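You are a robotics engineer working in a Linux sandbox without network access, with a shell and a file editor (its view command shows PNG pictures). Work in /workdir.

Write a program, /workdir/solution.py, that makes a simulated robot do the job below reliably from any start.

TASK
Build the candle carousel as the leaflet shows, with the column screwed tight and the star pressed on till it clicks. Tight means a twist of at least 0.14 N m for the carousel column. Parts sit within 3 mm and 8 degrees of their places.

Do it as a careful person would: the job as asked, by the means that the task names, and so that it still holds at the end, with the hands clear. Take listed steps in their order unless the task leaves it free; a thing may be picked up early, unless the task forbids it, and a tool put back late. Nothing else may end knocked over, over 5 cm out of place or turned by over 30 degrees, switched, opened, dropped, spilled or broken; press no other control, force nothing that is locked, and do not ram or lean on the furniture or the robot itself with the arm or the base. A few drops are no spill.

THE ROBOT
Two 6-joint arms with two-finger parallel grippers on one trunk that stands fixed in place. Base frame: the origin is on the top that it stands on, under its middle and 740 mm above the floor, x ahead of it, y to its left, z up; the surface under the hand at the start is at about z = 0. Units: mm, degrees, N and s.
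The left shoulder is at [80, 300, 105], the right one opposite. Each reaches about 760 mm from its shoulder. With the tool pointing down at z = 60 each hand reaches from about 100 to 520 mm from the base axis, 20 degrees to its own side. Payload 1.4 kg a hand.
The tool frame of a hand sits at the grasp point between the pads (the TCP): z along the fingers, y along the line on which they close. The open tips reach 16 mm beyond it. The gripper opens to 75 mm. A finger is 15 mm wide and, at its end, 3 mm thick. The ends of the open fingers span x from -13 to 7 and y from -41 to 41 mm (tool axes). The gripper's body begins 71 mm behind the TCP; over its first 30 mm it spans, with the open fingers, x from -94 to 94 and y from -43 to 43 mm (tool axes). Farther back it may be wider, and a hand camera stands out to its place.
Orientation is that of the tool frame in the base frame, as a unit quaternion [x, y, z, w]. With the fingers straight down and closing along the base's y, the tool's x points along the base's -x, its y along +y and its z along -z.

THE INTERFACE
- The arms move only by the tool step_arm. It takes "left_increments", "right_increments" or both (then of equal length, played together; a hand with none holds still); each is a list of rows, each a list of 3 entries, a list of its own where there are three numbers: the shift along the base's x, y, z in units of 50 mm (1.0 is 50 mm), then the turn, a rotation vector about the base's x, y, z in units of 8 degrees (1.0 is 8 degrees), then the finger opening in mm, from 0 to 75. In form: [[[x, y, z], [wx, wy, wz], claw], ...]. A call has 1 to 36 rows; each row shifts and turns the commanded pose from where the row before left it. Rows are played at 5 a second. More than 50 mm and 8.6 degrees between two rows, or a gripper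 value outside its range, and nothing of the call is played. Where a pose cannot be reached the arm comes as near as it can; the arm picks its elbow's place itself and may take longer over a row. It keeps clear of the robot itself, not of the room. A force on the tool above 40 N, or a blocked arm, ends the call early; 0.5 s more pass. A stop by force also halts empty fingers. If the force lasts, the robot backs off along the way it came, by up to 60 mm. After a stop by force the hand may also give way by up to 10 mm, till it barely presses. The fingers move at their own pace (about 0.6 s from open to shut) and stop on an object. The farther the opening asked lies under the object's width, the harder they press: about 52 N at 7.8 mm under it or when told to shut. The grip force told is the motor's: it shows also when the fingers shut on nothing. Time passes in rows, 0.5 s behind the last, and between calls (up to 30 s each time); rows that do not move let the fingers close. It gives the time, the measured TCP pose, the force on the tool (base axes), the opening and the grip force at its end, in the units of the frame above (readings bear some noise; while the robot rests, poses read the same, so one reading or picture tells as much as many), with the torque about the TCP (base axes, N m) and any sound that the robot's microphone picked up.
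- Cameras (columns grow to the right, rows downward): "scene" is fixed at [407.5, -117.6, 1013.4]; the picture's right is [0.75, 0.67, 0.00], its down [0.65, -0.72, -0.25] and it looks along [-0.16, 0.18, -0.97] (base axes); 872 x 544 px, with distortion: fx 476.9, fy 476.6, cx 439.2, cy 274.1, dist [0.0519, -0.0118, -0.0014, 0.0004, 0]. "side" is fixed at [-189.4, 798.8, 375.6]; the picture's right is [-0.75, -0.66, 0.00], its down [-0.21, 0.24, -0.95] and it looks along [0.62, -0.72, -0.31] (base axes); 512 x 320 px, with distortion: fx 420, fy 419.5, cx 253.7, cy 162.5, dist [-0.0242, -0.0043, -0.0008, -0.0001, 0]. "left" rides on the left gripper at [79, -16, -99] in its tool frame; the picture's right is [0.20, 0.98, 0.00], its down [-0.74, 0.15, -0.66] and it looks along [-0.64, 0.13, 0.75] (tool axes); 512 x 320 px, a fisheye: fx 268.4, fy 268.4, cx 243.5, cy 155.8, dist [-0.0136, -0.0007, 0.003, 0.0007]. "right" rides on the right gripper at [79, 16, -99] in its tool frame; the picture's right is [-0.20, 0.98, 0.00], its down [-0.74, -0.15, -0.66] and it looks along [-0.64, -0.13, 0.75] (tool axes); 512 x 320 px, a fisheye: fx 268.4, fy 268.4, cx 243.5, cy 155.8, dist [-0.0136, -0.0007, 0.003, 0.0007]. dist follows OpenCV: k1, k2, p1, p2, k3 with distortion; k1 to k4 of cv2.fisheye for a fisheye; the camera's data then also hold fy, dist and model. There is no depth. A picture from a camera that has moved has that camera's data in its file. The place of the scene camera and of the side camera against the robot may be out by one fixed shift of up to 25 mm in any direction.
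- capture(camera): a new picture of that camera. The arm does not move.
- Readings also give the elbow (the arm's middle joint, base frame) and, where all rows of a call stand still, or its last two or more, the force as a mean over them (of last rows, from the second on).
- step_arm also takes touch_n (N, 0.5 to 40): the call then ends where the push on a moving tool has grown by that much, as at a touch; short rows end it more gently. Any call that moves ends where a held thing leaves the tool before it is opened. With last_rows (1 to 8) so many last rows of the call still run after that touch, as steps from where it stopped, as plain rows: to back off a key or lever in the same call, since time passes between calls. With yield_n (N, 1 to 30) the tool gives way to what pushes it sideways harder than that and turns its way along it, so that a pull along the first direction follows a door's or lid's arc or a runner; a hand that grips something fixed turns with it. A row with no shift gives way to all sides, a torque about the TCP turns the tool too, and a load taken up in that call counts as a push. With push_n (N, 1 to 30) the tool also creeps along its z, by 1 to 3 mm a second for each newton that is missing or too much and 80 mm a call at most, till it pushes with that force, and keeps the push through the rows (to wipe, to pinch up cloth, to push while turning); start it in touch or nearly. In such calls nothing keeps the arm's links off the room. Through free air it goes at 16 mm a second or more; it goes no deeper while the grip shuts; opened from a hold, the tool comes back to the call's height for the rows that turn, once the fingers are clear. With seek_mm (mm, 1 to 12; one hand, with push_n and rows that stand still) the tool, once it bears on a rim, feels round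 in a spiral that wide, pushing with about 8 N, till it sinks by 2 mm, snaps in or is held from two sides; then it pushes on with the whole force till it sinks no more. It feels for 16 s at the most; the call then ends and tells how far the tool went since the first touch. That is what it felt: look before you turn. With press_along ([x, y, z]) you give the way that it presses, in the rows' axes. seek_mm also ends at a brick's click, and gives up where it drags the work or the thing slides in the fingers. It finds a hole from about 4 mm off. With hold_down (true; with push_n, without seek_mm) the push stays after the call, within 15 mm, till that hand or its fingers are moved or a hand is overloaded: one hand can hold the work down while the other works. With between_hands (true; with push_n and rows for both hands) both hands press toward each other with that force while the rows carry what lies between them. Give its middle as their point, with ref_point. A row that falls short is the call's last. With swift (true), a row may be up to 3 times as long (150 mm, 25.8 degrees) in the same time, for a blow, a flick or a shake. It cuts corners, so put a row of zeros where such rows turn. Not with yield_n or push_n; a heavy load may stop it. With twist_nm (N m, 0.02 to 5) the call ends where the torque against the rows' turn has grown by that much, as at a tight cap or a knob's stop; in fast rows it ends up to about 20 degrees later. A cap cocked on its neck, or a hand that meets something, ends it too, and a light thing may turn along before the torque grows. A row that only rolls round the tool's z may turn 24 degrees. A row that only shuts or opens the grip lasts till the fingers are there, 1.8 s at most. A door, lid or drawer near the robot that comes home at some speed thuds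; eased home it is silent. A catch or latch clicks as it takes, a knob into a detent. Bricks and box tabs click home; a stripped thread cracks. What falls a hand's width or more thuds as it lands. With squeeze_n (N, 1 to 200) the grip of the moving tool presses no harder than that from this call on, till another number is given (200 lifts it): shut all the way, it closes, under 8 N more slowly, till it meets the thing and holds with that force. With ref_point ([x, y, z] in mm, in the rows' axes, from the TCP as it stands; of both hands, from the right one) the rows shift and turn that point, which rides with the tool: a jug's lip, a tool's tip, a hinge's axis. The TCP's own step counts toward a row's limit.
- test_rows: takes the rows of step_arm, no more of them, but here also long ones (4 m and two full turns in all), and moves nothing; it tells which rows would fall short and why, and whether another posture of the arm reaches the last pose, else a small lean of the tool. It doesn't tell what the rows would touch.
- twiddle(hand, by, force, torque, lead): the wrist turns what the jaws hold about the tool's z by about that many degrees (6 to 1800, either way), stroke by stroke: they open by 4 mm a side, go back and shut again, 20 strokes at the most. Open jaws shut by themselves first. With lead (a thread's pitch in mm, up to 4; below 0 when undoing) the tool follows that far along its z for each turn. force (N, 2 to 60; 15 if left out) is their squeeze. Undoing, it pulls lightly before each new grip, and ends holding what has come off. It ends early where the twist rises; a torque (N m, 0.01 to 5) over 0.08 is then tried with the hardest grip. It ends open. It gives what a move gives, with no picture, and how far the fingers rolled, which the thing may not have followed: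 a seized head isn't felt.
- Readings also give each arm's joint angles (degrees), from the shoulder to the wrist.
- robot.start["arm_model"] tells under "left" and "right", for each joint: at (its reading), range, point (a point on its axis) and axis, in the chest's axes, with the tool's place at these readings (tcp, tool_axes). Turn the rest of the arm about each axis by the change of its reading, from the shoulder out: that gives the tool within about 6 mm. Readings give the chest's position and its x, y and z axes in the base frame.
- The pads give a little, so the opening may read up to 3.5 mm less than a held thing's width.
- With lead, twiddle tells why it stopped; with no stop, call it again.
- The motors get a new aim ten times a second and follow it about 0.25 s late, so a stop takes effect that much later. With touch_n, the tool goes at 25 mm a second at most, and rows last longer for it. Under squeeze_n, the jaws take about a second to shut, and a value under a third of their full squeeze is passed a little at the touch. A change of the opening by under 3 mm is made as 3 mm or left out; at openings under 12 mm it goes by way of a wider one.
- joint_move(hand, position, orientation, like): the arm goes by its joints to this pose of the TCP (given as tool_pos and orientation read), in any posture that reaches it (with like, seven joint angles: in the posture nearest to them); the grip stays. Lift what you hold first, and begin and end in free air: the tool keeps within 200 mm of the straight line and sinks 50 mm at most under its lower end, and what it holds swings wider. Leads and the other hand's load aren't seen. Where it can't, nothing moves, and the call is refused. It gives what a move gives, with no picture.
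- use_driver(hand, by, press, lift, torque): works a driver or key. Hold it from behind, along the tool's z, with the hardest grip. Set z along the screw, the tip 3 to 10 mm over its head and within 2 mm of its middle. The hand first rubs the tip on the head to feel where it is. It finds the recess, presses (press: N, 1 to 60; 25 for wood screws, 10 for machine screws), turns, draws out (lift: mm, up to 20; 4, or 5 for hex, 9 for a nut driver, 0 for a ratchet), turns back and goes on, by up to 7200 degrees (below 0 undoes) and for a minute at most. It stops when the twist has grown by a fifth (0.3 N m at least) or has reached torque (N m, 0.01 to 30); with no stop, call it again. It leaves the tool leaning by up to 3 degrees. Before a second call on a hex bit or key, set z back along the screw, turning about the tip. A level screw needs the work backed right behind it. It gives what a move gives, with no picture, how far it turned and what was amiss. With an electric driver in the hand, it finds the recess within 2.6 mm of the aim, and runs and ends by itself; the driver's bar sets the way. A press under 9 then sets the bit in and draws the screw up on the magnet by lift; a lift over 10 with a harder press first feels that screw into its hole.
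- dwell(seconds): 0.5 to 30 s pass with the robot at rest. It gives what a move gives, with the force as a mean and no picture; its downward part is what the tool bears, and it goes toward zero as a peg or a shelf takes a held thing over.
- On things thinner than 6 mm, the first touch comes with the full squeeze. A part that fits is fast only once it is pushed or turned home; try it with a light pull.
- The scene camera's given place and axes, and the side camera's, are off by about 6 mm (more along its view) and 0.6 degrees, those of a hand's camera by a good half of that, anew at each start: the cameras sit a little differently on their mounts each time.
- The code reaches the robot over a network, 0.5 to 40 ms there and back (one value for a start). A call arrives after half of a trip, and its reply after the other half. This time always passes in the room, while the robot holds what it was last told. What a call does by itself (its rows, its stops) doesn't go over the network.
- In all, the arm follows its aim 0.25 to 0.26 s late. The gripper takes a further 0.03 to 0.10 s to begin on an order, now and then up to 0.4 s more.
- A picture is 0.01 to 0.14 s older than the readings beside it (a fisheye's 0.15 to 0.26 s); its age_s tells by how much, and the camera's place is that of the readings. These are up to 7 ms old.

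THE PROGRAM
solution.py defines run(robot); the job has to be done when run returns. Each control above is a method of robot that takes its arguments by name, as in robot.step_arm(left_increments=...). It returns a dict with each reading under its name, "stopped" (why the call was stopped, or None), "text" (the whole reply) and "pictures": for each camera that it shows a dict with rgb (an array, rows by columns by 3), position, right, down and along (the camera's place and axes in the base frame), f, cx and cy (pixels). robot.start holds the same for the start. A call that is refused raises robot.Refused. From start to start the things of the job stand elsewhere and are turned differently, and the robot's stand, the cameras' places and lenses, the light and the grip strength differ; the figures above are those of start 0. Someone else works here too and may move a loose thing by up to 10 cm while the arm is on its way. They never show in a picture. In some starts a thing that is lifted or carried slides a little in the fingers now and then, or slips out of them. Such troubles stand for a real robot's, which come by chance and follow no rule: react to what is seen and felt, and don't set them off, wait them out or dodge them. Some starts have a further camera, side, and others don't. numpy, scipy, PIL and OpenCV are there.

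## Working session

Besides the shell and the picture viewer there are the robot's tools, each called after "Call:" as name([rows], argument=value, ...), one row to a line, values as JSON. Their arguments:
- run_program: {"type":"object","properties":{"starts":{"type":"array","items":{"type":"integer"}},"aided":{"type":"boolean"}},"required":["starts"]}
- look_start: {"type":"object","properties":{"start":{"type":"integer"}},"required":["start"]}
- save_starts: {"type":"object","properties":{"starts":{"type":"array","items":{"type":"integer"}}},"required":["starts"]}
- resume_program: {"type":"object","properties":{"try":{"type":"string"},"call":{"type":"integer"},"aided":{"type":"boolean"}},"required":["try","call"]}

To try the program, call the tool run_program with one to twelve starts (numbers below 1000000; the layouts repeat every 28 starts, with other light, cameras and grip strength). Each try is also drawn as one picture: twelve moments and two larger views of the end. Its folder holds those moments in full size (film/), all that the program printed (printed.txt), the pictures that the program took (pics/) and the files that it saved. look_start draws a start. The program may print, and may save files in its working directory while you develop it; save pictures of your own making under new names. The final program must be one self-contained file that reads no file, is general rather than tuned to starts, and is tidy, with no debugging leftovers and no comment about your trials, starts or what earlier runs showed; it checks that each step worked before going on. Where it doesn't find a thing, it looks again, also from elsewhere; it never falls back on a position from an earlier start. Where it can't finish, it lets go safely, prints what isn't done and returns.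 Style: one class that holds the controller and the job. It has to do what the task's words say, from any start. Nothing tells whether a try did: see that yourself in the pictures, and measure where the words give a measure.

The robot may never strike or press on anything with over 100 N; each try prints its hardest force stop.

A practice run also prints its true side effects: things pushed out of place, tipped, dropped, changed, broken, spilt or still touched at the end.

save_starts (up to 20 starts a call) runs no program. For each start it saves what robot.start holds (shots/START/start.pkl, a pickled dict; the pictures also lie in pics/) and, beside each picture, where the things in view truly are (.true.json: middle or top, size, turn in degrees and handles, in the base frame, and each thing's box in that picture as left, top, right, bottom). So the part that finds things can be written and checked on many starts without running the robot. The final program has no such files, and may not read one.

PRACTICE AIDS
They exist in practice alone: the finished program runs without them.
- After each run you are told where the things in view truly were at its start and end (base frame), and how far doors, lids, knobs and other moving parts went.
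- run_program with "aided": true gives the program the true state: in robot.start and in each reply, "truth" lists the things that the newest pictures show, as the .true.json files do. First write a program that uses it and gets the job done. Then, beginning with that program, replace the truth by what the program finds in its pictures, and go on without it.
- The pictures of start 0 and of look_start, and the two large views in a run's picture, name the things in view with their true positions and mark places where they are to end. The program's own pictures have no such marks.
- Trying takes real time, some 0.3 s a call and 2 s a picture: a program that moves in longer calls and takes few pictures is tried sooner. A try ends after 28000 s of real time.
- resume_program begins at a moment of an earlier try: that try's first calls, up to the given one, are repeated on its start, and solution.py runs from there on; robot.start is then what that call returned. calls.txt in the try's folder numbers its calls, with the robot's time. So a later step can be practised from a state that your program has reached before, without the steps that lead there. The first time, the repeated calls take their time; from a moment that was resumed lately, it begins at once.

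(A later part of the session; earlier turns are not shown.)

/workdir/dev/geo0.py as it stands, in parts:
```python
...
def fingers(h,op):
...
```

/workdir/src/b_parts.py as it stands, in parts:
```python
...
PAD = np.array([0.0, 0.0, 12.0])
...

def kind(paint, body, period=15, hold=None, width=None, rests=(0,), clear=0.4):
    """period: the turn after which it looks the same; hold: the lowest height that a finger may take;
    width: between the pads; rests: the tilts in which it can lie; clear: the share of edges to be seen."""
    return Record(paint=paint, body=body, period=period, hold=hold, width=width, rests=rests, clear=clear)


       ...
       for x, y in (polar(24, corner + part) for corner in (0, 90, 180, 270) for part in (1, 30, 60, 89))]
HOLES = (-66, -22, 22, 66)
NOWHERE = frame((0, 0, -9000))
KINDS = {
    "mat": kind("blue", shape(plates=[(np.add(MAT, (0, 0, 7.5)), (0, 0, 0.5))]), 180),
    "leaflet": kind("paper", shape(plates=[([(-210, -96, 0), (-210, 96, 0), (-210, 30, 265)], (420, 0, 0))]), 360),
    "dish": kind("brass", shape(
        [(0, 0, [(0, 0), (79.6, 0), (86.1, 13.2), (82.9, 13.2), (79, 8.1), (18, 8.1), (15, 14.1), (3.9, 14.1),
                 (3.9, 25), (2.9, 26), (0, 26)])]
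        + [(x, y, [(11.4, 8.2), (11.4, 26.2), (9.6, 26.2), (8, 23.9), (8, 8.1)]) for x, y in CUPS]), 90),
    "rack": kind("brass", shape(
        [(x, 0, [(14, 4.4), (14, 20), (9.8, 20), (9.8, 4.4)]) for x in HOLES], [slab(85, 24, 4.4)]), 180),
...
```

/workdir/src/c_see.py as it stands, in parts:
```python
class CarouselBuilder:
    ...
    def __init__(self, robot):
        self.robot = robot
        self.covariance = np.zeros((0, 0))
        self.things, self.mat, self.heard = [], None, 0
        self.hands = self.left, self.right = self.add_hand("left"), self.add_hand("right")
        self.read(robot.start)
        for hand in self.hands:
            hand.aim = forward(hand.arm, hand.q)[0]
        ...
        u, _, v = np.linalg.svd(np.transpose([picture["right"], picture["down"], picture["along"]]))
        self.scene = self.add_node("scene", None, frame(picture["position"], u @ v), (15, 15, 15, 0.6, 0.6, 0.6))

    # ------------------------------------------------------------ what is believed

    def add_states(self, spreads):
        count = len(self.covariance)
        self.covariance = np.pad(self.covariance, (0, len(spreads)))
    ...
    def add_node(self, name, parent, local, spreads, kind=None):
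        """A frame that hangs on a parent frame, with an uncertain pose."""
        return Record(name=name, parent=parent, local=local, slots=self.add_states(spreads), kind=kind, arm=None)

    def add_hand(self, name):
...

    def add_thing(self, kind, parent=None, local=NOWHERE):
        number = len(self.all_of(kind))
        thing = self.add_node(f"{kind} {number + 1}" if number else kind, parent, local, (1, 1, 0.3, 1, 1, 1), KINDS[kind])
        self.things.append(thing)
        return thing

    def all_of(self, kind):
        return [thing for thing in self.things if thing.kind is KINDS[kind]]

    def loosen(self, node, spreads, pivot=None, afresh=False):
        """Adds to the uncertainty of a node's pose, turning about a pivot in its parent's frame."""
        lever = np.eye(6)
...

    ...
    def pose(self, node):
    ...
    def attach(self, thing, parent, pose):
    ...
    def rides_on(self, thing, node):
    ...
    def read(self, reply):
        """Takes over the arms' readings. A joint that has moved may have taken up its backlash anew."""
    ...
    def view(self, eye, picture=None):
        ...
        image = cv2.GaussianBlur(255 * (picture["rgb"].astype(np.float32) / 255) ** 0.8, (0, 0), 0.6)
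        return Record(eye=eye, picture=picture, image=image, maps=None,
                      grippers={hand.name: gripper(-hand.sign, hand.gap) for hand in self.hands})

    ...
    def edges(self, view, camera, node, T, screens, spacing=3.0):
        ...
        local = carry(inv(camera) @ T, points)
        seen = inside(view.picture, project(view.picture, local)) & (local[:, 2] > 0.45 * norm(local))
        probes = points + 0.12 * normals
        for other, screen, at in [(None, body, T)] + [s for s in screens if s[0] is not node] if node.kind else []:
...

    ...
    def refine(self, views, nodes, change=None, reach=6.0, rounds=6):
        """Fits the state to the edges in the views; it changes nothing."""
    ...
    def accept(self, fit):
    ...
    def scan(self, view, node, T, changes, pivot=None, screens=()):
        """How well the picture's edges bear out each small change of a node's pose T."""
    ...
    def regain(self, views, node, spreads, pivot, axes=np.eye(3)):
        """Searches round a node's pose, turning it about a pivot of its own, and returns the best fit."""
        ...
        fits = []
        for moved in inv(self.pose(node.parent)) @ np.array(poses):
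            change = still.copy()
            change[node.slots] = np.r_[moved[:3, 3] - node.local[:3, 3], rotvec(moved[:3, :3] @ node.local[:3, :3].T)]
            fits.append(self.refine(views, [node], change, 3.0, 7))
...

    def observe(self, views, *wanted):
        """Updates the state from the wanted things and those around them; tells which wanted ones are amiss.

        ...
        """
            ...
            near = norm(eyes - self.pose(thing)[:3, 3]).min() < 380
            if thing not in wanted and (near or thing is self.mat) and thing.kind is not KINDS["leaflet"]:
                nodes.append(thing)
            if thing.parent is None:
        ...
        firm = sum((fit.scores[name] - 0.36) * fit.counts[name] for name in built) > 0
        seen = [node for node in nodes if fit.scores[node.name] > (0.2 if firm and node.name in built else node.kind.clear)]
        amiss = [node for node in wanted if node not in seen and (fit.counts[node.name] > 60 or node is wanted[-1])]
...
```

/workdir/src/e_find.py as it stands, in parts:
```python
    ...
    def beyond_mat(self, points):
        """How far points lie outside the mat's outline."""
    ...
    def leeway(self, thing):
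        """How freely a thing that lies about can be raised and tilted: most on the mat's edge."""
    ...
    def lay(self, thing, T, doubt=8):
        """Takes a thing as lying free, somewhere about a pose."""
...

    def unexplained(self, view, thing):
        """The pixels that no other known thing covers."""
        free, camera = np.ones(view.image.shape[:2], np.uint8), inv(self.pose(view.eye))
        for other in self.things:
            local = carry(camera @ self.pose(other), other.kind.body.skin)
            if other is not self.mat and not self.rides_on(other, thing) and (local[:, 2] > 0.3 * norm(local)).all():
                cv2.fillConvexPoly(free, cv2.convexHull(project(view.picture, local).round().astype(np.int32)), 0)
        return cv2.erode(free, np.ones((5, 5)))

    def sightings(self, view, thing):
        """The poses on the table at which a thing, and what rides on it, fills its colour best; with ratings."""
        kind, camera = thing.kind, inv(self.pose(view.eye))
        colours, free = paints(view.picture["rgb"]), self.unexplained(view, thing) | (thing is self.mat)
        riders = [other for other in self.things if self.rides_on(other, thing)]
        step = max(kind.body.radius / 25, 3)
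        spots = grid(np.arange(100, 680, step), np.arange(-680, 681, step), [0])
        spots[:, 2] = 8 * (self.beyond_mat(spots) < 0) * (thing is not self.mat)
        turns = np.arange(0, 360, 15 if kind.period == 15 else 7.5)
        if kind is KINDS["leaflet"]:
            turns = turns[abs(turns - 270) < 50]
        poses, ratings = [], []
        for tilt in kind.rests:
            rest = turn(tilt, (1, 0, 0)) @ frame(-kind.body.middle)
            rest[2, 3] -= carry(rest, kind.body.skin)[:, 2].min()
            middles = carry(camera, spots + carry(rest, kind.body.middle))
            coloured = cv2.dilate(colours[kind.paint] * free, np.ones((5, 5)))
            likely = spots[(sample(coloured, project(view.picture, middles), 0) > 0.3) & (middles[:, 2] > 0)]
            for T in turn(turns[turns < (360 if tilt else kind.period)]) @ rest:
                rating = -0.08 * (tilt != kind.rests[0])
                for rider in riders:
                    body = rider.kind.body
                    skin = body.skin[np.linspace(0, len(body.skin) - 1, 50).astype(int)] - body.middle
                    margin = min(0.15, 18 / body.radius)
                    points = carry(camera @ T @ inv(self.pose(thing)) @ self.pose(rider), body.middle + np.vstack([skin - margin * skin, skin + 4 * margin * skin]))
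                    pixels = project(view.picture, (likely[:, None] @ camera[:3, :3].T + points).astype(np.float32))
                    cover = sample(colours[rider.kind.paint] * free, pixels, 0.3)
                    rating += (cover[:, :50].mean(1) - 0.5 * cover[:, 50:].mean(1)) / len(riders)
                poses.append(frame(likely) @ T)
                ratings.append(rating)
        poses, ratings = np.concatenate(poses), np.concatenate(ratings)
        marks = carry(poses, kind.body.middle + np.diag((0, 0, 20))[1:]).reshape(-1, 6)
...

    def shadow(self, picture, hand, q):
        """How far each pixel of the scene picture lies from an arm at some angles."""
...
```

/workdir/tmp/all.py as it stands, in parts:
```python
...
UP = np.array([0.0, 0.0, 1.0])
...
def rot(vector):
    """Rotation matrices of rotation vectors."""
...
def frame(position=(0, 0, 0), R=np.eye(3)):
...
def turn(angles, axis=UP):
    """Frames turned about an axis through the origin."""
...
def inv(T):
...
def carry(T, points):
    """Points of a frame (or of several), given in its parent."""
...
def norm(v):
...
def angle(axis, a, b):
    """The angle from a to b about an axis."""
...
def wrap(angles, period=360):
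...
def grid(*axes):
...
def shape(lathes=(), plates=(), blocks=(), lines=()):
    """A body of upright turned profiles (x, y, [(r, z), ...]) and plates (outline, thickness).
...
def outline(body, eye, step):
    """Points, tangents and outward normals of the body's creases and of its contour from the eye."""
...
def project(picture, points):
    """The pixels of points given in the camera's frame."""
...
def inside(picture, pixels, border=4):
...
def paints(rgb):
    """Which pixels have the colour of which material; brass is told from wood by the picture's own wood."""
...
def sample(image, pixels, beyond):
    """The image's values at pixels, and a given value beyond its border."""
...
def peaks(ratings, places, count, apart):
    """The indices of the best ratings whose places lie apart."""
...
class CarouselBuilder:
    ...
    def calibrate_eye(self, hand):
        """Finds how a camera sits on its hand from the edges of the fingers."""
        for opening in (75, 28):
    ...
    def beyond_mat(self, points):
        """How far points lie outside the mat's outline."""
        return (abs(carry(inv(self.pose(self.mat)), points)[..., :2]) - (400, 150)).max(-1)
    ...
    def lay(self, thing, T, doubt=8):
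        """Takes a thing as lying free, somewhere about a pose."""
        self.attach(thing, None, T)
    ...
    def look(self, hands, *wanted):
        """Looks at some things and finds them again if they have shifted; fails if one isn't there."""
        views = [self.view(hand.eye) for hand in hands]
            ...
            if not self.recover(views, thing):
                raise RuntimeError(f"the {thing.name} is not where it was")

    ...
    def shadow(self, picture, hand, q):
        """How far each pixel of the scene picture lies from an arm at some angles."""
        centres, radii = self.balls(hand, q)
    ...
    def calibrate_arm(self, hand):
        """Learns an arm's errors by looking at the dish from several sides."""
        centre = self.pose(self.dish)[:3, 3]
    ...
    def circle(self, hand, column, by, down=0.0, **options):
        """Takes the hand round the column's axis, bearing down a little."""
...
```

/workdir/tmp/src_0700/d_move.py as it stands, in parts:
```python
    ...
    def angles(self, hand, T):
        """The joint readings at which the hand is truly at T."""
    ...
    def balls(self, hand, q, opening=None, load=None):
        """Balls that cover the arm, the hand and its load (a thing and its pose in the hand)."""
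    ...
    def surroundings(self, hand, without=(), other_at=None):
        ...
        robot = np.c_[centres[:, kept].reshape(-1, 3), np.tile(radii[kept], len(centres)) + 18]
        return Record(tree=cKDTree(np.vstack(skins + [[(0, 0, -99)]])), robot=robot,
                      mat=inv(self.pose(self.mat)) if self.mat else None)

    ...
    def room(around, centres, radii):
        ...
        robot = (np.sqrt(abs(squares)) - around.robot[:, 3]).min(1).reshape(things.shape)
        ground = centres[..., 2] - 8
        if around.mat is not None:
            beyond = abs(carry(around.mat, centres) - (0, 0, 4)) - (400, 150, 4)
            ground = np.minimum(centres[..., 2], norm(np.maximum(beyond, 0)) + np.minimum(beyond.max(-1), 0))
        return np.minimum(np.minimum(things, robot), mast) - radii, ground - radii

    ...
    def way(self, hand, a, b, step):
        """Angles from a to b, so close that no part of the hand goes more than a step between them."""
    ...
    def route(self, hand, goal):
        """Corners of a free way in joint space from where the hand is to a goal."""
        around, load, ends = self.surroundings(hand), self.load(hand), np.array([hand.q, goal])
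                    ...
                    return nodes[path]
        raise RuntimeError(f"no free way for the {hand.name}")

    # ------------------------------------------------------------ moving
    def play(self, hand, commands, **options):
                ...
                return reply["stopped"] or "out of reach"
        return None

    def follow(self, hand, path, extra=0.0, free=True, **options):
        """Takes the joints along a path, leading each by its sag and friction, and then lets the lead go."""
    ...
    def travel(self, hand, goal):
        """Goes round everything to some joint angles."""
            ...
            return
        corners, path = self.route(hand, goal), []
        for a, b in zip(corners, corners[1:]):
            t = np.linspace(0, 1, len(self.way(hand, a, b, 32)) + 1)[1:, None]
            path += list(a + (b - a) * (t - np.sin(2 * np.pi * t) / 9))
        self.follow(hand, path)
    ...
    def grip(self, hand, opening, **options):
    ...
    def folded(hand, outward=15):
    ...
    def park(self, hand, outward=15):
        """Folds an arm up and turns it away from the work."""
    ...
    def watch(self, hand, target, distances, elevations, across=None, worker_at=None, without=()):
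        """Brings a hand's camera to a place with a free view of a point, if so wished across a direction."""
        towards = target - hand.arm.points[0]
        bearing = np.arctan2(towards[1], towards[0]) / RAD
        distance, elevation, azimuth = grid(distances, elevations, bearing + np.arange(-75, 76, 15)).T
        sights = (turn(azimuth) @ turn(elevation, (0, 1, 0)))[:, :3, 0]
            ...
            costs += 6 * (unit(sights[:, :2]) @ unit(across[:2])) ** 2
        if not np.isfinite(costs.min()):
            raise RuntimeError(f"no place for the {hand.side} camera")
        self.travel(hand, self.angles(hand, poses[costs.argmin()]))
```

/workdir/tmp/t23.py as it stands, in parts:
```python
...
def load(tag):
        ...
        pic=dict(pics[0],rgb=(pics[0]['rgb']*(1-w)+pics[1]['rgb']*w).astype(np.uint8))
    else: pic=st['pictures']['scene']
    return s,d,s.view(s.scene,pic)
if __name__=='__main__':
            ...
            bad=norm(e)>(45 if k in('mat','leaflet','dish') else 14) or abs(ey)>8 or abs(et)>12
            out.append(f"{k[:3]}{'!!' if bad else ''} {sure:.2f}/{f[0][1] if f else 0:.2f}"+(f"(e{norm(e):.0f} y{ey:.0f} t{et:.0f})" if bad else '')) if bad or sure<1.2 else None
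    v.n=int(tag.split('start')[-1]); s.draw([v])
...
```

```bash
cd /workdir; kill -- -$(cat /tmp/bash_jobs.1000/12c6e2319c78/pid) 2>/dev/null; python - <<'E'
s=open('src/e_find.py').read()
a=s.index('    def unexplained('); b=s.index('    def shadow(')
s=s[:a]+'''    def unexplained(self, view, thing):
        """The pixels that no other known thing covers."""
        free, camera = view.open.astype(np.uint8), inv(self.pose(view.eye))
        for other in self.things:
            local = carry(camera @ self.pose(other), other.kind.body.skin)
            if self.mat not in (thing, other) and not self.rides_on(other, thing) and (local[:, 2] > 0.3 * norm(local)).all():
                cv2.fillConvexPoly(free, cv2.convexHull(project(view.picture, local).round().astype(np.int32)), 0)
        return cv2.erode(free, np.ones((5, 5))) > 0

    def sightings(self, view, thing):
        """The poses on the table at which a thing, and what rides on it, fills its colour best; with ratings."""
        kind, camera = thing.kind, inv(self.pose(view.eye))
        free = self.unexplained(view, thing)
        colours = {name: np.where(free, paint, 0.25) for name, paint in paints(view.picture["rgb"]).items()}
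        riders = [other for other in self.things if self.rides_on(other, thing)]
        step, count = max(kind.body.radius / 25, 3), int(np.clip(kind.body.radius, 40, 200))
        spots = grid(np.arange(100, 680, step), np.arange(-680, 681, step), [0])
        spots[:, 2] = 8 * (self.beyond_mat(spots) < 0) * (thing is not self.mat)
        turns = np.arange(0, 360, 15 if kind.period == 15 else 7.5)
        if kind is KINDS["leaflet"]:
            spots, turns = spots[self.beyond_mat(spots) > 50], turns[abs(turns - 270) < 50]
        elif thing is not self.mat and view.eye is not self.scene:
            spots = spots[norm(carry(camera, spots)) < 520]
        dice, probes = np.random.default_rng(0), []
        for rider in riders:
            body = rider.kind.body
            skin = dice.choice(body.skin, (2, count)) - body.middle
            scales = dice.uniform([[0.5], [1.1]], [[0.95], [1.7]], (2, count))
            probes.append(carry(inv(self.pose(thing)) @ self.pose(rider), body.middle + skin * scales[..., None]))
        coloured, poses, ratings = cv2.dilate(colours[kind.paint], np.ones((5, 5))), [], []
        for tilt in kind.rests:
            rest = turn(tilt, (1, 0, 0)) @ frame(-kind.body.middle)
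            rest[2, 3] -= carry(rest, kind.body.skin)[:, 2].min()
            middles = carry(camera, spots + carry(rest, kind.body.middle))
            likely = spots[(sample(coloured, project(view.picture, middles), 0) > 0.3) & (middles[:, 2] > 0)]
            for T in turn(turns[turns < (360 if tilt else kind.period)]) @ rest:
                rating = -0.2 * (tilt != kind.rests[0])
                for rider, points in zip(riders, probes):
                    local = likely[:, None, None] @ camera[:3, :3].T + carry(camera @ T, points)
                    cover = sample(colours[rider.kind.paint], project(view.picture, local.astype(np.float32)), 0.25)
                    rating += cover.mean(2) @ (1, -0.5) / len(riders)
                poses.append(frame(likely) @ T)
                ratings.append(rating)
        poses, ratings = np.concatenate(poses), np.concatenate(ratings)
        marks = carry(poses, kind.body.middle + np.diag((0, 0, 20))[1:]).reshape(-1, 6)
        best = peaks(ratings, marks, 6, max(3 * step, 25)) if len(poses) else []
        return [(ratings[i], poses[i]) for i in best if ratings[i] > ratings[best[0]] - 0.35]

    def hunt(self, view, thing):
        """Searches a picture for a thing anywhere on the table; returns how sure the find is."""
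        finds = [(0, self.pose(thing), None)]
        for rating, T in self.sightings(view, thing):
            self.lay(thing, T, 40)
            reach = max(thing.kind.body.radius / 15, 3)
            fit = self.regain([view], thing, (reach, reach, *self.leeway(thing), 5), thing.kind.body.middle)
            finds.append((rating + fit.scores[thing.name], T, fit))
        sure, T, fit = max(finds, key=lambda find: find[0])
        self.lay(thing, T, 40)
        if fit:
            self.accept(fit)
        self.finds = [(round(f[0], 2), round(f[2].scores[thing.name], 2)) for f in finds[1:]]
        return sure

'''+s[b:]
open('src/e_find.py','w').write(s)
s=open('src/c_see.py').read()
s=s.replace("image=image, maps=None,","image=image, maps=None, open=np.ones(image.shape[:2], bool),")
s=s.replace('''        seen = inside(view.picture, project(view.picture, local)) & (local[:, 2] > 0.45 * norm(local))
''','''        pixels = project(view.picture, local)
        seen = inside(view.picture, pixels) & sample(view.open, pixels, False) & (local[:, 2] > 0.45 * norm(local))
''')
open('src/c_see.py','w').write(s)
s=open('src/b_parts.py').read()
a=s.index('    "leaflet": kind('); b=s.index('    "dish": kind('); c=s.index('    "rack": kind(')
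s=s[:a]+s[b:c]+s[a:b]+s[c:]
open('src/b_parts.py','w').write(s)
s=open('tmp/t23.py').read()
s=s.replace('''    else: pic=st['pictures']['scene']
    return s,d,s.view(s.scene,pic)''','''    else: pic=st['pictures']['scene']; free=[np.minimum(*[s.shadow(pic,h,h.q) for h in s.hands])]
    v=s.view(s.scene,pic); v.open=np.max(free,0)>0
    return s,d,v''')
s=s.replace('''            out.append(''','''            cam=s.pose(s.scene); hid=not sample(v.open,project(v.picture,carry(inv(cam),np.array(tr['centre'])+np.r_[e0 if k!='mat' else (0,0),0])),False)
            if hid and k not in('mat','leaflet'): out.append(f'({k} hidden {sure:.2f})'); continue
            out.append(''')
open('tmp/t23.py','w').write(s)
E
grep -n "__eq__\|in (thing, other)" src/*.py | head; (timeout 560 python tmp/t23.py 020_start37 021_start36 021_start41 021_start47 021_start49 020_start31 $(seq 0 2 13) > tmp/o1.txt 2>&1 &  timeout 560 python tmp/t23.py 021_start53 021_start59 020_start39 021_start28 $(seq 14 1 23) > tmp/o2.txt 2>&1; wait); cat tmp/o1.txt tmp/o2.txt
```

```text
src/e_find.py:61:            if self.mat not in (thing, other) and not self.rides_on(other, thing) and (local[:, 2] > 0.3 * norm(local)).all():
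020_start37 25s
021_start36 col 1.16/0.68 bel!! 0.97/0.34(e829 y0 t0) 31s
021_start41 29s
021_start47 bel 1.20/0.54 26s
021_start49 24s
020_start31 bel!! 0.83/0.17(e858 y0 t0) 25s
0 mat!! 1.51/0.77(e88 y0 t0) lea 1.04/0.46 rac 1.10/0.74 (star hidden 0.86) bel!! 1.05/0.35(e865 y0 t0) (collar hidden 0.00) 25s
2 mat!! 1.44/0.73(e91 y1 t0) lea 1.10/0.44 rac 1.04/0.74 (collar hidden 0.00) 27s
4 mat!! 1.52/0.78(e67 y-0 t0) (wheel hidden 1.39) (star hidden 0.83) bel!! 0.86/0.24(e521 y0 t0) 26s
6 mat!! 1.56/0.88(e84 y-0 t0) lea 1.09/0.63 (wheel hidden 0.63) yok!! 0.93/0.32(e161 y-18 t0) col 0.86/0.67 sta!! 1.33/0.52(e3 y-9 t-0) bel!! 0.93/0.24(e244 y0 t0) 25s
8 mat!! 1.49/0.79(e125 y0 t0) rac!! 1.43/0.78(e16 y1 t0) (wheel hidden 0.69) yok!! 0.73/0.26(e166 y-21 t0) col!! 0.72/0.41(e219 y0 t0) bel!! 1.27/0.57(e14 y0 t-16) col!! 1.55/0.78(e16 y0 t0) 28s
10 mat!! 1.61/0.89(e98 y1 t0) (wheel hidden 0.66) yok!! 0.83/0.33(e223 y-29 t0) col!! 0.78/0.41(e325 y0 t0) sta!! 0.98/0.38(e434 y125 t0) bel!! 0.94/0.27(e181 y0 t0) bel!! 0.91/0.25(e200 y0 t0) 26s
12 mat!! 1.39/0.72(e92 y0 t0) lea 1.11/0.43 (rack hidden 1.01) bel!! 1.16/0.42(e8 y0 t-21) (collar hidden 0.00) 25s
021_start53 27s
021_start59 yok!! 1.37/0.62(e7 y-0 t-24) bel!! 0.98/0.34(e467 y0 t5) 28s
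020_start39 yok!! 0.95/0.52(e7 y-1 t-90) col 1.16/0.84 27s
021_start28 bel!! 1.60/0.86(e14 y0 t0) 26s
14 mat!! 1.47/0.84(e75 y-0 t0) lea 1.07/0.59 col 1.18/0.64 (collar hidden 0.00) 21s
15 mat!! 1.49/0.76(e97 y-0 t0) lea!! 1.16/0.46(e45 y-0 t0) (rack hidden 1.07) sta!! 0.85/0.27(e306 y-154 t0) 29s
16 lea 1.14/0.48 rac 1.11/0.76 sta!! 1.18/0.41(e8 y-33 t-0) bel!! 0.98/0.31(e835 y0 t0) (collar hidden 0.00) 68s
17 mat!! 1.49/0.77(e93 y-0 t0) rac 1.18/0.69 (star hidden 0.94) bel!! 0.98/0.28(e846 y0 t0) 38s
18 (wheel hidden 0.65) col 1.03/0.55 (star hidden 0.93) (bell hidden 1.01) (bell hidden 0.85) 25s
19 whe!! 1.36/0.83(e14 y1 t0) yok!! 1.25/0.65(e14 y-2 t7) bel!! 1.21/0.50(e16 y0 t-13) col 1.15/0.94 43s
20 mat!! 1.57/0.89(e71 y0 t0) lea 1.14/0.49 rac 1.18/0.82 (star hidden 0.94) bel!! 1.04/0.30(e825 y0 t0) (collar hidden 0.00) 24s
21 mat!! 1.26/0.66(e135 y0 t0) (wheel hidden 0.73) yok!! 0.80/0.25(e813 y83 t0) bel!! 1.11/0.42(e10 y0 t-21) bel!! 1.01/0.34(e380 y0 t0) col!! 0.00/0.00(e442 y0 t0) 26s
22 mat!! 1.52/0.81(e122 y0 t0) lea 1.15/0.50 rac 1.12/0.75 (star hidden 0.94) bel!! 1.06/0.38(e859 y0 t0) (collar hidden 0.00) 26s
23 mat!! 1.50/0.76(e70 y-0 t0) rac 1.05/0.79 (wheel hidden 0.63) yok!! 0.68/0.27(e356 y46 t0) (bell hidden 0.94) (bell hidden 0.94) (collar hidden 0.00) 20s
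```

```bash
cd /workdir
cat > src/e_find.py <<'E'
    # ------------------------------------------------------------ finding things

    def calibrate_eye(self, hand):
        """Finds how a camera sits on its hand from the edges of the fingers."""
        for opening in (28, 75):
            self.grip(hand, opening)
            view = self.view(hand.eye)
            shifts = grid(*[np.arange(-10, 10.1, 1.0)] * 3, [0], [0], [0])
            ratings = self.scan(view, hand, self.pose(hand), shifts) - 2e-4 * norm(shifts) ** 2
            start = np.zeros(len(self.covariance))
            start[hand.eye.slots[:3]] = -shifts[ratings.argmax(), :3] @ self.pose(hand)[:3, :3]
            fit = self.refine([view], [hand], start, 3.0, 8)
            if fit.scores[hand.name] > 0.3:
                self.accept(fit)

    def beyond_mat(self, points):
        """How far points lie outside the mat's outline."""
        return (abs(carry(inv(self.pose(self.mat)), points)[..., :2]) - (400, 150)).max(-1)

    def leeway(self, thing):
        """How freely a thing can be raised and tilted where it is: most on the mat's edge."""
        T, body = self.pose(thing), thing.kind.body
        if thing.parent:
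            return np.array([1, 2, 2])
        if thing in (self.mat, self.leaflet):
            return np.array([0.02, 0.02, 0.02])
        beyond = self.beyond_mat(carry(T, body.skin))
        if beyond.min() < 6 and beyond.max() > -6 and self.beyond_mat(carry(T, body.middle)) > -14:
            return np.array([3, 14, 14])
        return np.array([0.3, 0.5, 0.5] if T[2, 2] > 0.9 else [1, 5, 5])

    def lay(self, thing, T, doubt=8):
        """Takes a thing as lying free, somewhere about a pose."""
        self.attach(thing, None, T)
        self.loosen(thing, (doubt, doubt, *self.leeway(thing), 12), carry(T, thing.kind.body.middle), afresh=True)

    def look(self, hands, *wanted):
        """Looks at some things and finds them again if they have shifted; fails if one isn't there."""
        views = [self.view(hand.eye) for hand in hands]
        for thing in self.observe(views, *wanted):
            if not self.recover(views, thing):
                thing.lost = True
                raise RuntimeError(f"the {thing.name} is not where it was")

    def recover(self, views, thing, doubt=12):
        """Looks for a thing close to its believed pose: slid in the fingers, turned on its seat or shifted."""
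        covariance = self.covariance.copy()
        if thing.parent in self.hands:
            self.loosen(thing, (3, 0.3, 3, 1, 6, 3), PAD)
            fit = self.regain(views, thing, (6, 1, 6, 1, 12, 5), carry(inv(thing.local), PAD), self.pose(thing.parent)[:3, :3])
        elif thing.parent:
            self.loosen(thing, (1, 1, 1, 1, 1, 8))
            fit = self.regain(views, thing, (4, 4, 3, 2, 2, 12), np.zeros(3))
        else:
            self.loosen(thing, (4, 4, *self.leeway(thing) / 3, 3))
            fit = self.regain(views, thing, (doubt, doubt, *self.leeway(thing), 8), thing.kind.body.middle)
        if fit.scores[thing.name] < FAINT:
            self.covariance = covariance
            return False
        self.accept(fit)
        return True

    def unexplained(self, view, thing):
        """The pixels that no other known thing covers."""
        free, camera = view.open.astype(np.uint8), inv(self.pose(view.eye))
        for other in self.things:
            local = carry(camera @ self.pose(other), other.kind.body.skin)
            apart = self.mat not in (thing, other) and not other.lost and not self.rides_on(other, thing)
            if apart and (local[:, 2] > 0.3 * norm(local)).all():
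                cv2.fillConvexPoly(free, cv2.convexHull(project(view.picture, local).round().astype(np.int32)), 0)
        return cv2.erode(free, np.ones((5, 5))) > 0

    def sightings(self, view, thing):
        """The poses on the table at which a thing, and what rides on it, fills its colour best; with ratings."""
        kind, camera = thing.kind, inv(self.pose(view.eye))
        free = self.unexplained(view, thing)
        colours = {name: np.where(free, paint, 0.25) for name, paint in paints(view.picture["rgb"]).items()}
        riders = [other for other in self.things if self.rides_on(other, thing)]
        step, count = max(kind.body.radius / 25, 3), int(np.clip(kind.body.radius, 40, 200))
        spots = grid(np.arange(100, 680, step), np.arange(-680, 681, step), [0])
        spots[:, 2] = 8 * (self.beyond_mat(spots) < 0) * (thing is not self.mat)
        turns = np.arange(0, 360, 15 if kind.period == 15 else 7.5)
        if thing is self.leaflet:
            spots, turns = spots[self.beyond_mat(spots) > 50], turns[abs(turns - 270) < 50]
        elif thing is not self.mat and view.eye is not self.scene:
            spots = spots[norm(carry(camera, spots)) < 560]
        dice, probes = np.random.default_rng(0), []
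        for rider in riders:
            body = rider.kind.body
            skin = dice.choice(body.skin, (2, count)) - body.middle
            scales = dice.uniform([[0.5], [1.1]], [[0.95], [1.7]], (2, count))
            probes.append(carry(inv(self.pose(thing)) @ self.pose(rider), body.middle + skin * scales[..., None]))
        coloured, poses, ratings = cv2.dilate(colours[kind.paint], np.ones((5, 5))), [], []
        for tilt in kind.rests:
            rest = turn(tilt, (1, 0, 0)) @ frame(-kind.body.middle)
            rest[2, 3] -= carry(rest, kind.body.skin)[:, 2].min()
            middles = carry(camera, spots + carry(rest, kind.body.middle))
            likely = spots[(sample(coloured, project(view.picture, middles), 0) > 0.3) & (middles[:, 2] > 0)]
            for T in turn(turns[turns < (360 if tilt else kind.period)]) @ rest:
                rating = -0.15 * (tilt != kind.rests[0])
                for rider, points in zip(riders, probes):
                    local = likely[:, None, None] @ camera[:3, :3].T + carry(camera @ T, points)
                    cover = sample(colours[rider.kind.paint], project(view.picture, local.astype(np.float32)), 0.25)
                    rating += cover.mean(2) @ (1, -0.5) / len(riders)
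                poses.append(frame(likely) @ T)
                ratings.append(rating)
        poses, ratings = np.concatenate(poses), np.concatenate(ratings)
        marks = carry(poses, kind.body.middle + np.diag((0, 0, 20))[1:]).reshape(-1, 6)
        best = peaks(ratings, marks, 6, max(3 * step, 25)) if len(poses) else []
        return [(ratings[i], poses[i]) for i in best if ratings[i] > max(ratings[best[0]] - 0.35, 0.3)]

    def hunt(self, view, thing):
        """Searches a picture for a thing anywhere on the table; tells whether it is there."""
        before, finds = (thing.parent, thing.local, self.covariance.copy()), []
        for rating, T in self.sightings(view, thing):
            self.lay(thing, T, 40)
            reach = max(thing.kind.body.radius / 15, 3)
            fit = self.regain([view], thing, (reach, reach, *self.leeway(thing), 5), thing.kind.body.middle)
            finds.append((rating + fit.scores[thing.name], T, fit))
        thing.parent, thing.local, self.covariance = before
        sure, T, fit = max(finds, key=lambda find: find[0], default=(0, None, None))
        if sure < 1.05 or fit.scores[thing.name] < CLEAR:
            return False
        self.lay(thing, T, 40)
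        self.accept(fit)
        thing.lost = False
        return True

    def shadow(self, picture, hand, q):
        """How far each pixel of the scene picture lies from an arm at some angles."""
        centres, radii = self.balls(hand, q)
        local, free = carry(inv(self.pose(self.scene)), centres), np.ones(picture["rgb"].shape[:2], np.uint8)
        for pixel, radius in zip(project(picture, local), (radii + 10) * picture["f"] / local[:, 2]):
            cv2.circle(free, pixel.round().astype(int).tolist(), int(radius), 0, -1)
        return np.minimum(cv2.distanceTransform(free, cv2.DIST_L2, 3), 25)

    def overview(self):
        """The scene camera's view, merged from pictures with the arms folded out of its way."""
        picture = dict(self.robot.start["pictures"]["scene"])
        table = project(picture, carry(inv(self.pose(self.scene)), grid(range(120, 560, 20), range(-540, 541, 20), [10])))
        free = np.zeros(picture["rgb"].shape[:2], np.float32)
        for _ in range(3):
            for hand in self.hands:
                folds = [self.folded(hand, outward) + lean * np.array([0, 1, 0, -1, 0, 0])
                         for outward, lean in ((15, 0), (-25, 0), (55, 0), (60, 30), (100, 30))]
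                self.travel(hand, max(folds, key=lambda q: sample(np.maximum(free, self.shadow(picture, hand, q)), table, 0).sum()))
            rgb = self.robot.capture(camera="scene")["pictures"]["scene"]["rgb"]
            now = np.minimum(*[self.shadow(picture, hand, hand.q) for hand in self.hands])
            share = cv2.GaussianBlur(np.float32((now > free) | (free == 0)), (0, 0), 2)[..., None]
            picture["rgb"], free = np.uint8(picture["rgb"] * (1 - share) + rgb * share), np.maximum(free, now)
            if sample(free, table, 25).min() > 10:
                break
        view = self.view(self.scene, picture)
        view.open = free > 0
        return view

    def glance(self, hand, target):
        """Turns a hand's camera toward a point, staying above all that may stand on the table."""
        bearing = angle(hand.arm.axes[0], np.array([1.0, 0, 0]), target - hand.arm.points[0])
        self.travel(hand, np.array([np.clip(bearing, -70, 70), -25, 100, 86, 90, 0]))

    def haunts(self, thing):
        """Places to look for a thing: where it was, where the scene camera sees its like, and all over."""
        last = carry(self.pose(thing), thing.kind.body.middle)
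        if last[2] > -100:
            yield last
        view = self.overview()
        if self.hunt(view, thing):
            thing.lost = True
            yield from [carry(self.pose(thing), thing.kind.body.middle)] * 2
        yield from [carry(T, thing.kind.body.middle) for _, T in self.sightings(view, thing)][:3]
        yield from sorted(grid((200, 400), range(-480, 481, 160), [20]), key=lambda place: norm(place - last))

    def find(self, thing, high=False):
        """Gets a good look at a thing with a free hand's camera, wherever it has gone."""
        for attempt, target in enumerate(self.haunts(thing)):
            hand = min((hand for hand in self.hands if not hand.held),
                       key=lambda hand: abs(norm(target - hand.arm.points[0]) - 300 - 150 * (attempt % 2)))
            self.park(self.other(hand))
            hand.opening = 75
            if high or not self.watch(hand, target, (230, 180, 290, 360), (45, 57, 33, 22), without=[thing]):
                self.glance(hand, target)
            views, fixed = [self.view(hand.eye)], thing.parent or not thing.kind.hold
            amiss = self.observe(views, thing if fixed else self.mat)
            if fixed and (not amiss or self.recover(views, thing, 25)):
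                thing.lost = False
                return
            if thing.parent and attempt == 0:
                self.find(thing.parent)
            elif self.hunt(views[0], thing):
                return
        raise RuntimeError(f"the {thing.name} can't be found")

    def calibrate_arm(self, hand):
        """Learns an arm's errors by looking at the dish from several sides."""
        self.park(self.other(hand))
        for distance, elevation, bearing in ((300, 45, 0), (230, 55, 60), (210, 25, -30), (210, 30, 30)):
            centre = self.pose(self.dish)[:3, 3]
            sight = rot(UP * (bearing + 90)) @ (centre - hand.arm.points[0])
            if self.watch(hand, centre, (distance, distance + 40), (elevation, elevation - 12), sight, without=[self.dish]):
                views = [self.view(hand.eye)]
                if self.observe(views, self.dish) and not self.recover(views, self.dish):
                    self.find(self.dish)

    def survey(self):
        """Raises the arms, finds everything on the table and ties the cameras and the arms to it."""
        for hand in self.hands:
            self.follow(hand, hand.q + np.outer(np.linspace(0.25, 1, 4), (0, -18, 0, 0, 0, 0)))
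            self.park(hand)
            self.calibrate_eye(hand)
        view = self.overview()
        for thing in self.things:
            if thing.parent is None:
                self.hunt(view, thing)
        for thing in (self.mat, self.dish):
            if thing.lost:
                self.find(thing, high=True)
        for hand in self.hands:
            self.park(self.other(hand))
            self.glance(hand, self.pose(self.dish)[:3, 3])
            views = [self.view(hand.eye)]
            if self.recover(views, self.dish, 22):
                self.observe(views, self.dish)
        for thing in (self.leaflet, self.column):
            self.find(thing, high=True)
        for hand in self.hands:
            self.calibrate_arm(hand)

E
python - <<'E'
def sub(f,a,b):
    s=open(f).read(); assert s.count(a)==1,(f,a,s.count(a)); open(f,'w').write(s.replace(a,b))
f='src/c_see.py'
sub(f,'''        self.things, self.mat, self.heard = [], None, 0
''','''        self.things, self.heard = [], 0
''')
sub(f,'''(15, 15, 15, 0.6, 0.6, 0.6))
''','''(15, 15, 15, 0.6, 0.6, 0.6))
        self.mat, self.dish, self.leaflet, self.rack = map(self.add_thing, ("mat", "dish", "leaflet", "rack"))
        self.candles = [self.add_thing("candle", self.rack, frame((x, 0, 4.6))) for x in HOLES]
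        self.wheel, self.yoke, self.column, self.star, *self.bells, self.collar = map(
            self.add_thing, ("wheel", "yoke", "column", "star", "bell", "bell", "collar"))
''')
sub(f,'''        return Record(name=name, parent=parent, local=local, slots=self.add_states(spreads), kind=kind, arm=None)
''','''        return Record(name=name, parent=parent, local=local, slots=self.add_states(spreads), kind=kind, arm=None)
''')
s=open(f).read(); a=s.index('    def add_thing('); b=s.index('    def loosen(')
s=s[:a]+'''    def add_thing(self, kind, parent=None, local=NOWHERE):
        """lost: its place is not known; seat: where it has been mounted."""
        number = sum(thing.kind is KINDS[kind] for thing in self.things)
        thing = self.add_node(f"{kind} {number + 1}" if number else kind, parent, local, (1, 1, 0.3, 1, 1, 1), KINDS[kind])
        thing.lost, thing.seat = parent is None, None
        self.things.append(thing)
        return thing

'''+s[b:]
open(f,'w').write(s)
sub(f,'''        for moved in inv(self.pose(node.parent)) @ np.array(poses):
''','''        for moved in inv(self.pose(node.parent)) @ np.array(poses):
            moved = unspun(node.kind, moved, node.local)
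''')
sub(f,'''            if thing not in wanted and (near or thing is self.mat) and thing.kind is not KINDS["leaflet"]:
''','''            if thing not in wanted and (near or thing is self.mat) and thing is not self.leaflet and not thing.lost:
''')
sub(f,"(0.2 if firm and node.name in built else node.kind.clear)","(0.2 if firm and node.name in built else CLEAR)")
f='src/b_parts.py'
sub(f,'''def kind(paint, body, period=15, hold=None, width=None, rests=(0,), clear=0.4):
    """period: the turn after which it looks the same; hold: the lowest height that a finger may take;
    width: between the pads; rests: the tilts in which it can lie; clear: the share of edges to be seen."""
    return Record(paint=paint, body=body, period=period, hold=hold, width=width, rests=rests, clear=clear)
''','''def kind(paint, body, period=15, hold=None, width=None, rests=(0,)):
    """period: the turn after which it looks the same (15 for round things); hold: the lowest height that a
    finger may take; width: between the pads; rests: the tilts in which it can lie, the likeliest first."""
    return Record(paint=paint, body=body, period=period, hold=hold, width=width, rests=rests)


def unspun(kind, T, like):
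    """The pose T of a thing, turned about its own axis as near to another pose as its symmetry allows."""
    spin = angle(T[:3, 2], T[:3, 0], like[:3, 0])
    return T @ turn(spin if kind.period == 15 else spin - wrap(spin, kind.period))
''')
sub(f,"HOLES = (-66","CLEAR, FAINT = 0.4, 0.3  # shares of a thing's edges that are seen where it is\nHOLES = (-66")
f='src/d_move.py'
sub(f,'''        return Record(tree=cKDTree(np.vstack(skins + [[(0, 0, -99)]])), robot=robot,
                      mat=inv(self.pose(self.mat)) if self.mat else None)''','''        return Record(tree=cKDTree(np.vstack(skins)), robot=robot, mat=inv(self.pose(self.mat)))''')
sub(f,'''        ground = centres[..., 2] - 8
        if around.mat is not None:
            beyond = abs(carry(around.mat, centres) - (0, 0, 4)) - (400, 150, 4)
            ground = np.minimum(centres[..., 2], norm(np.maximum(beyond, 0)) + np.minimum(beyond.max(-1), 0))
''','''        beyond = abs(carry(around.mat, centres) - (0, 0, 4)) - (400, 150, 4)
        ground = np.minimum(centres[..., 2], norm(np.maximum(beyond, 0)) + np.minimum(beyond.max(-1), 0))
''')
sub(f,'''        if not np.isfinite(costs.min()):
            raise RuntimeError(f"no place for the {hand.side} camera")
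        self.travel(hand, self.angles(hand, poses[costs.argmin()]))
''','''        for index in np.argsort(costs)[:min(np.isfinite(costs).sum(), 12):3]:
            goal = self.angles(hand, poses[index])
            if self.route(hand, goal) is not None:
                self.travel(hand, goal)
                return True
        return False
''')
sub(f,'''        raise RuntimeError(f"no free way for the {hand.name}")
''','''        return None
''')
sub(f,'''        corners, path = self.route(hand, goal), []
''','''        corners, path = self.route(hand, goal), []
        if corners is None:
            raise RuntimeError(f"no free way for the {hand.name}")
''')
sub(f,'"""Corners of a free way in joint space from where the hand is to a goal."""','"""Corners of a free way in joint space from where the hand is to a goal, if there is one."""')
sub(f,'''if so wished across a direction."""''','''if so wished across a direction.

        Tells whether there is such a place.
        """''')
E
grep -n "Record" src/*.py | head -20
```

```text
src/a_geometry.py:9:from types import SimpleNamespace as Record
src/a_geometry.py:138:    return Record(cones=np.reshape(cones, (-1, 8)), rings=np.reshape(rings, (-1, 6)), lines=lines,
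src/a_geometry.py:347:    arm = Record(points=np.array(model["point"])[real] + chest, axes=axes,
src/a_geometry.py:350:    return Record(points=points, axes=axes, skews=np.array([skew(a) for a in axes]), tool=tool,
src/b_parts.py:66:    return Record(paint=paint, body=body, period=period, hold=hold, width=width, rests=rests)
src/b_parts.py:121:    return Record(host=host, poses=np.reshape(poses, (-1, 4, 4)), entry=entry, mouth=mouth, above=entry + mouth + 13,
src/c_see.py:32:        return Record(name=name, parent=parent, local=local, slots=self.add_states(spreads), kind=kind, arm=None)
src/c_see.py:119:        return Record(eye=eye, picture=picture, image=image, maps=None, open=np.ones(image.shape[:2], bool),
src/c_see.py:181:        return Record(change=change, information=information, surprise=change @ prior @ change,
src/d_move.py:39:        return Record(tree=cKDTree(np.vstack(skins)), robot=robot, mat=inv(self.pose(self.mat)))
```

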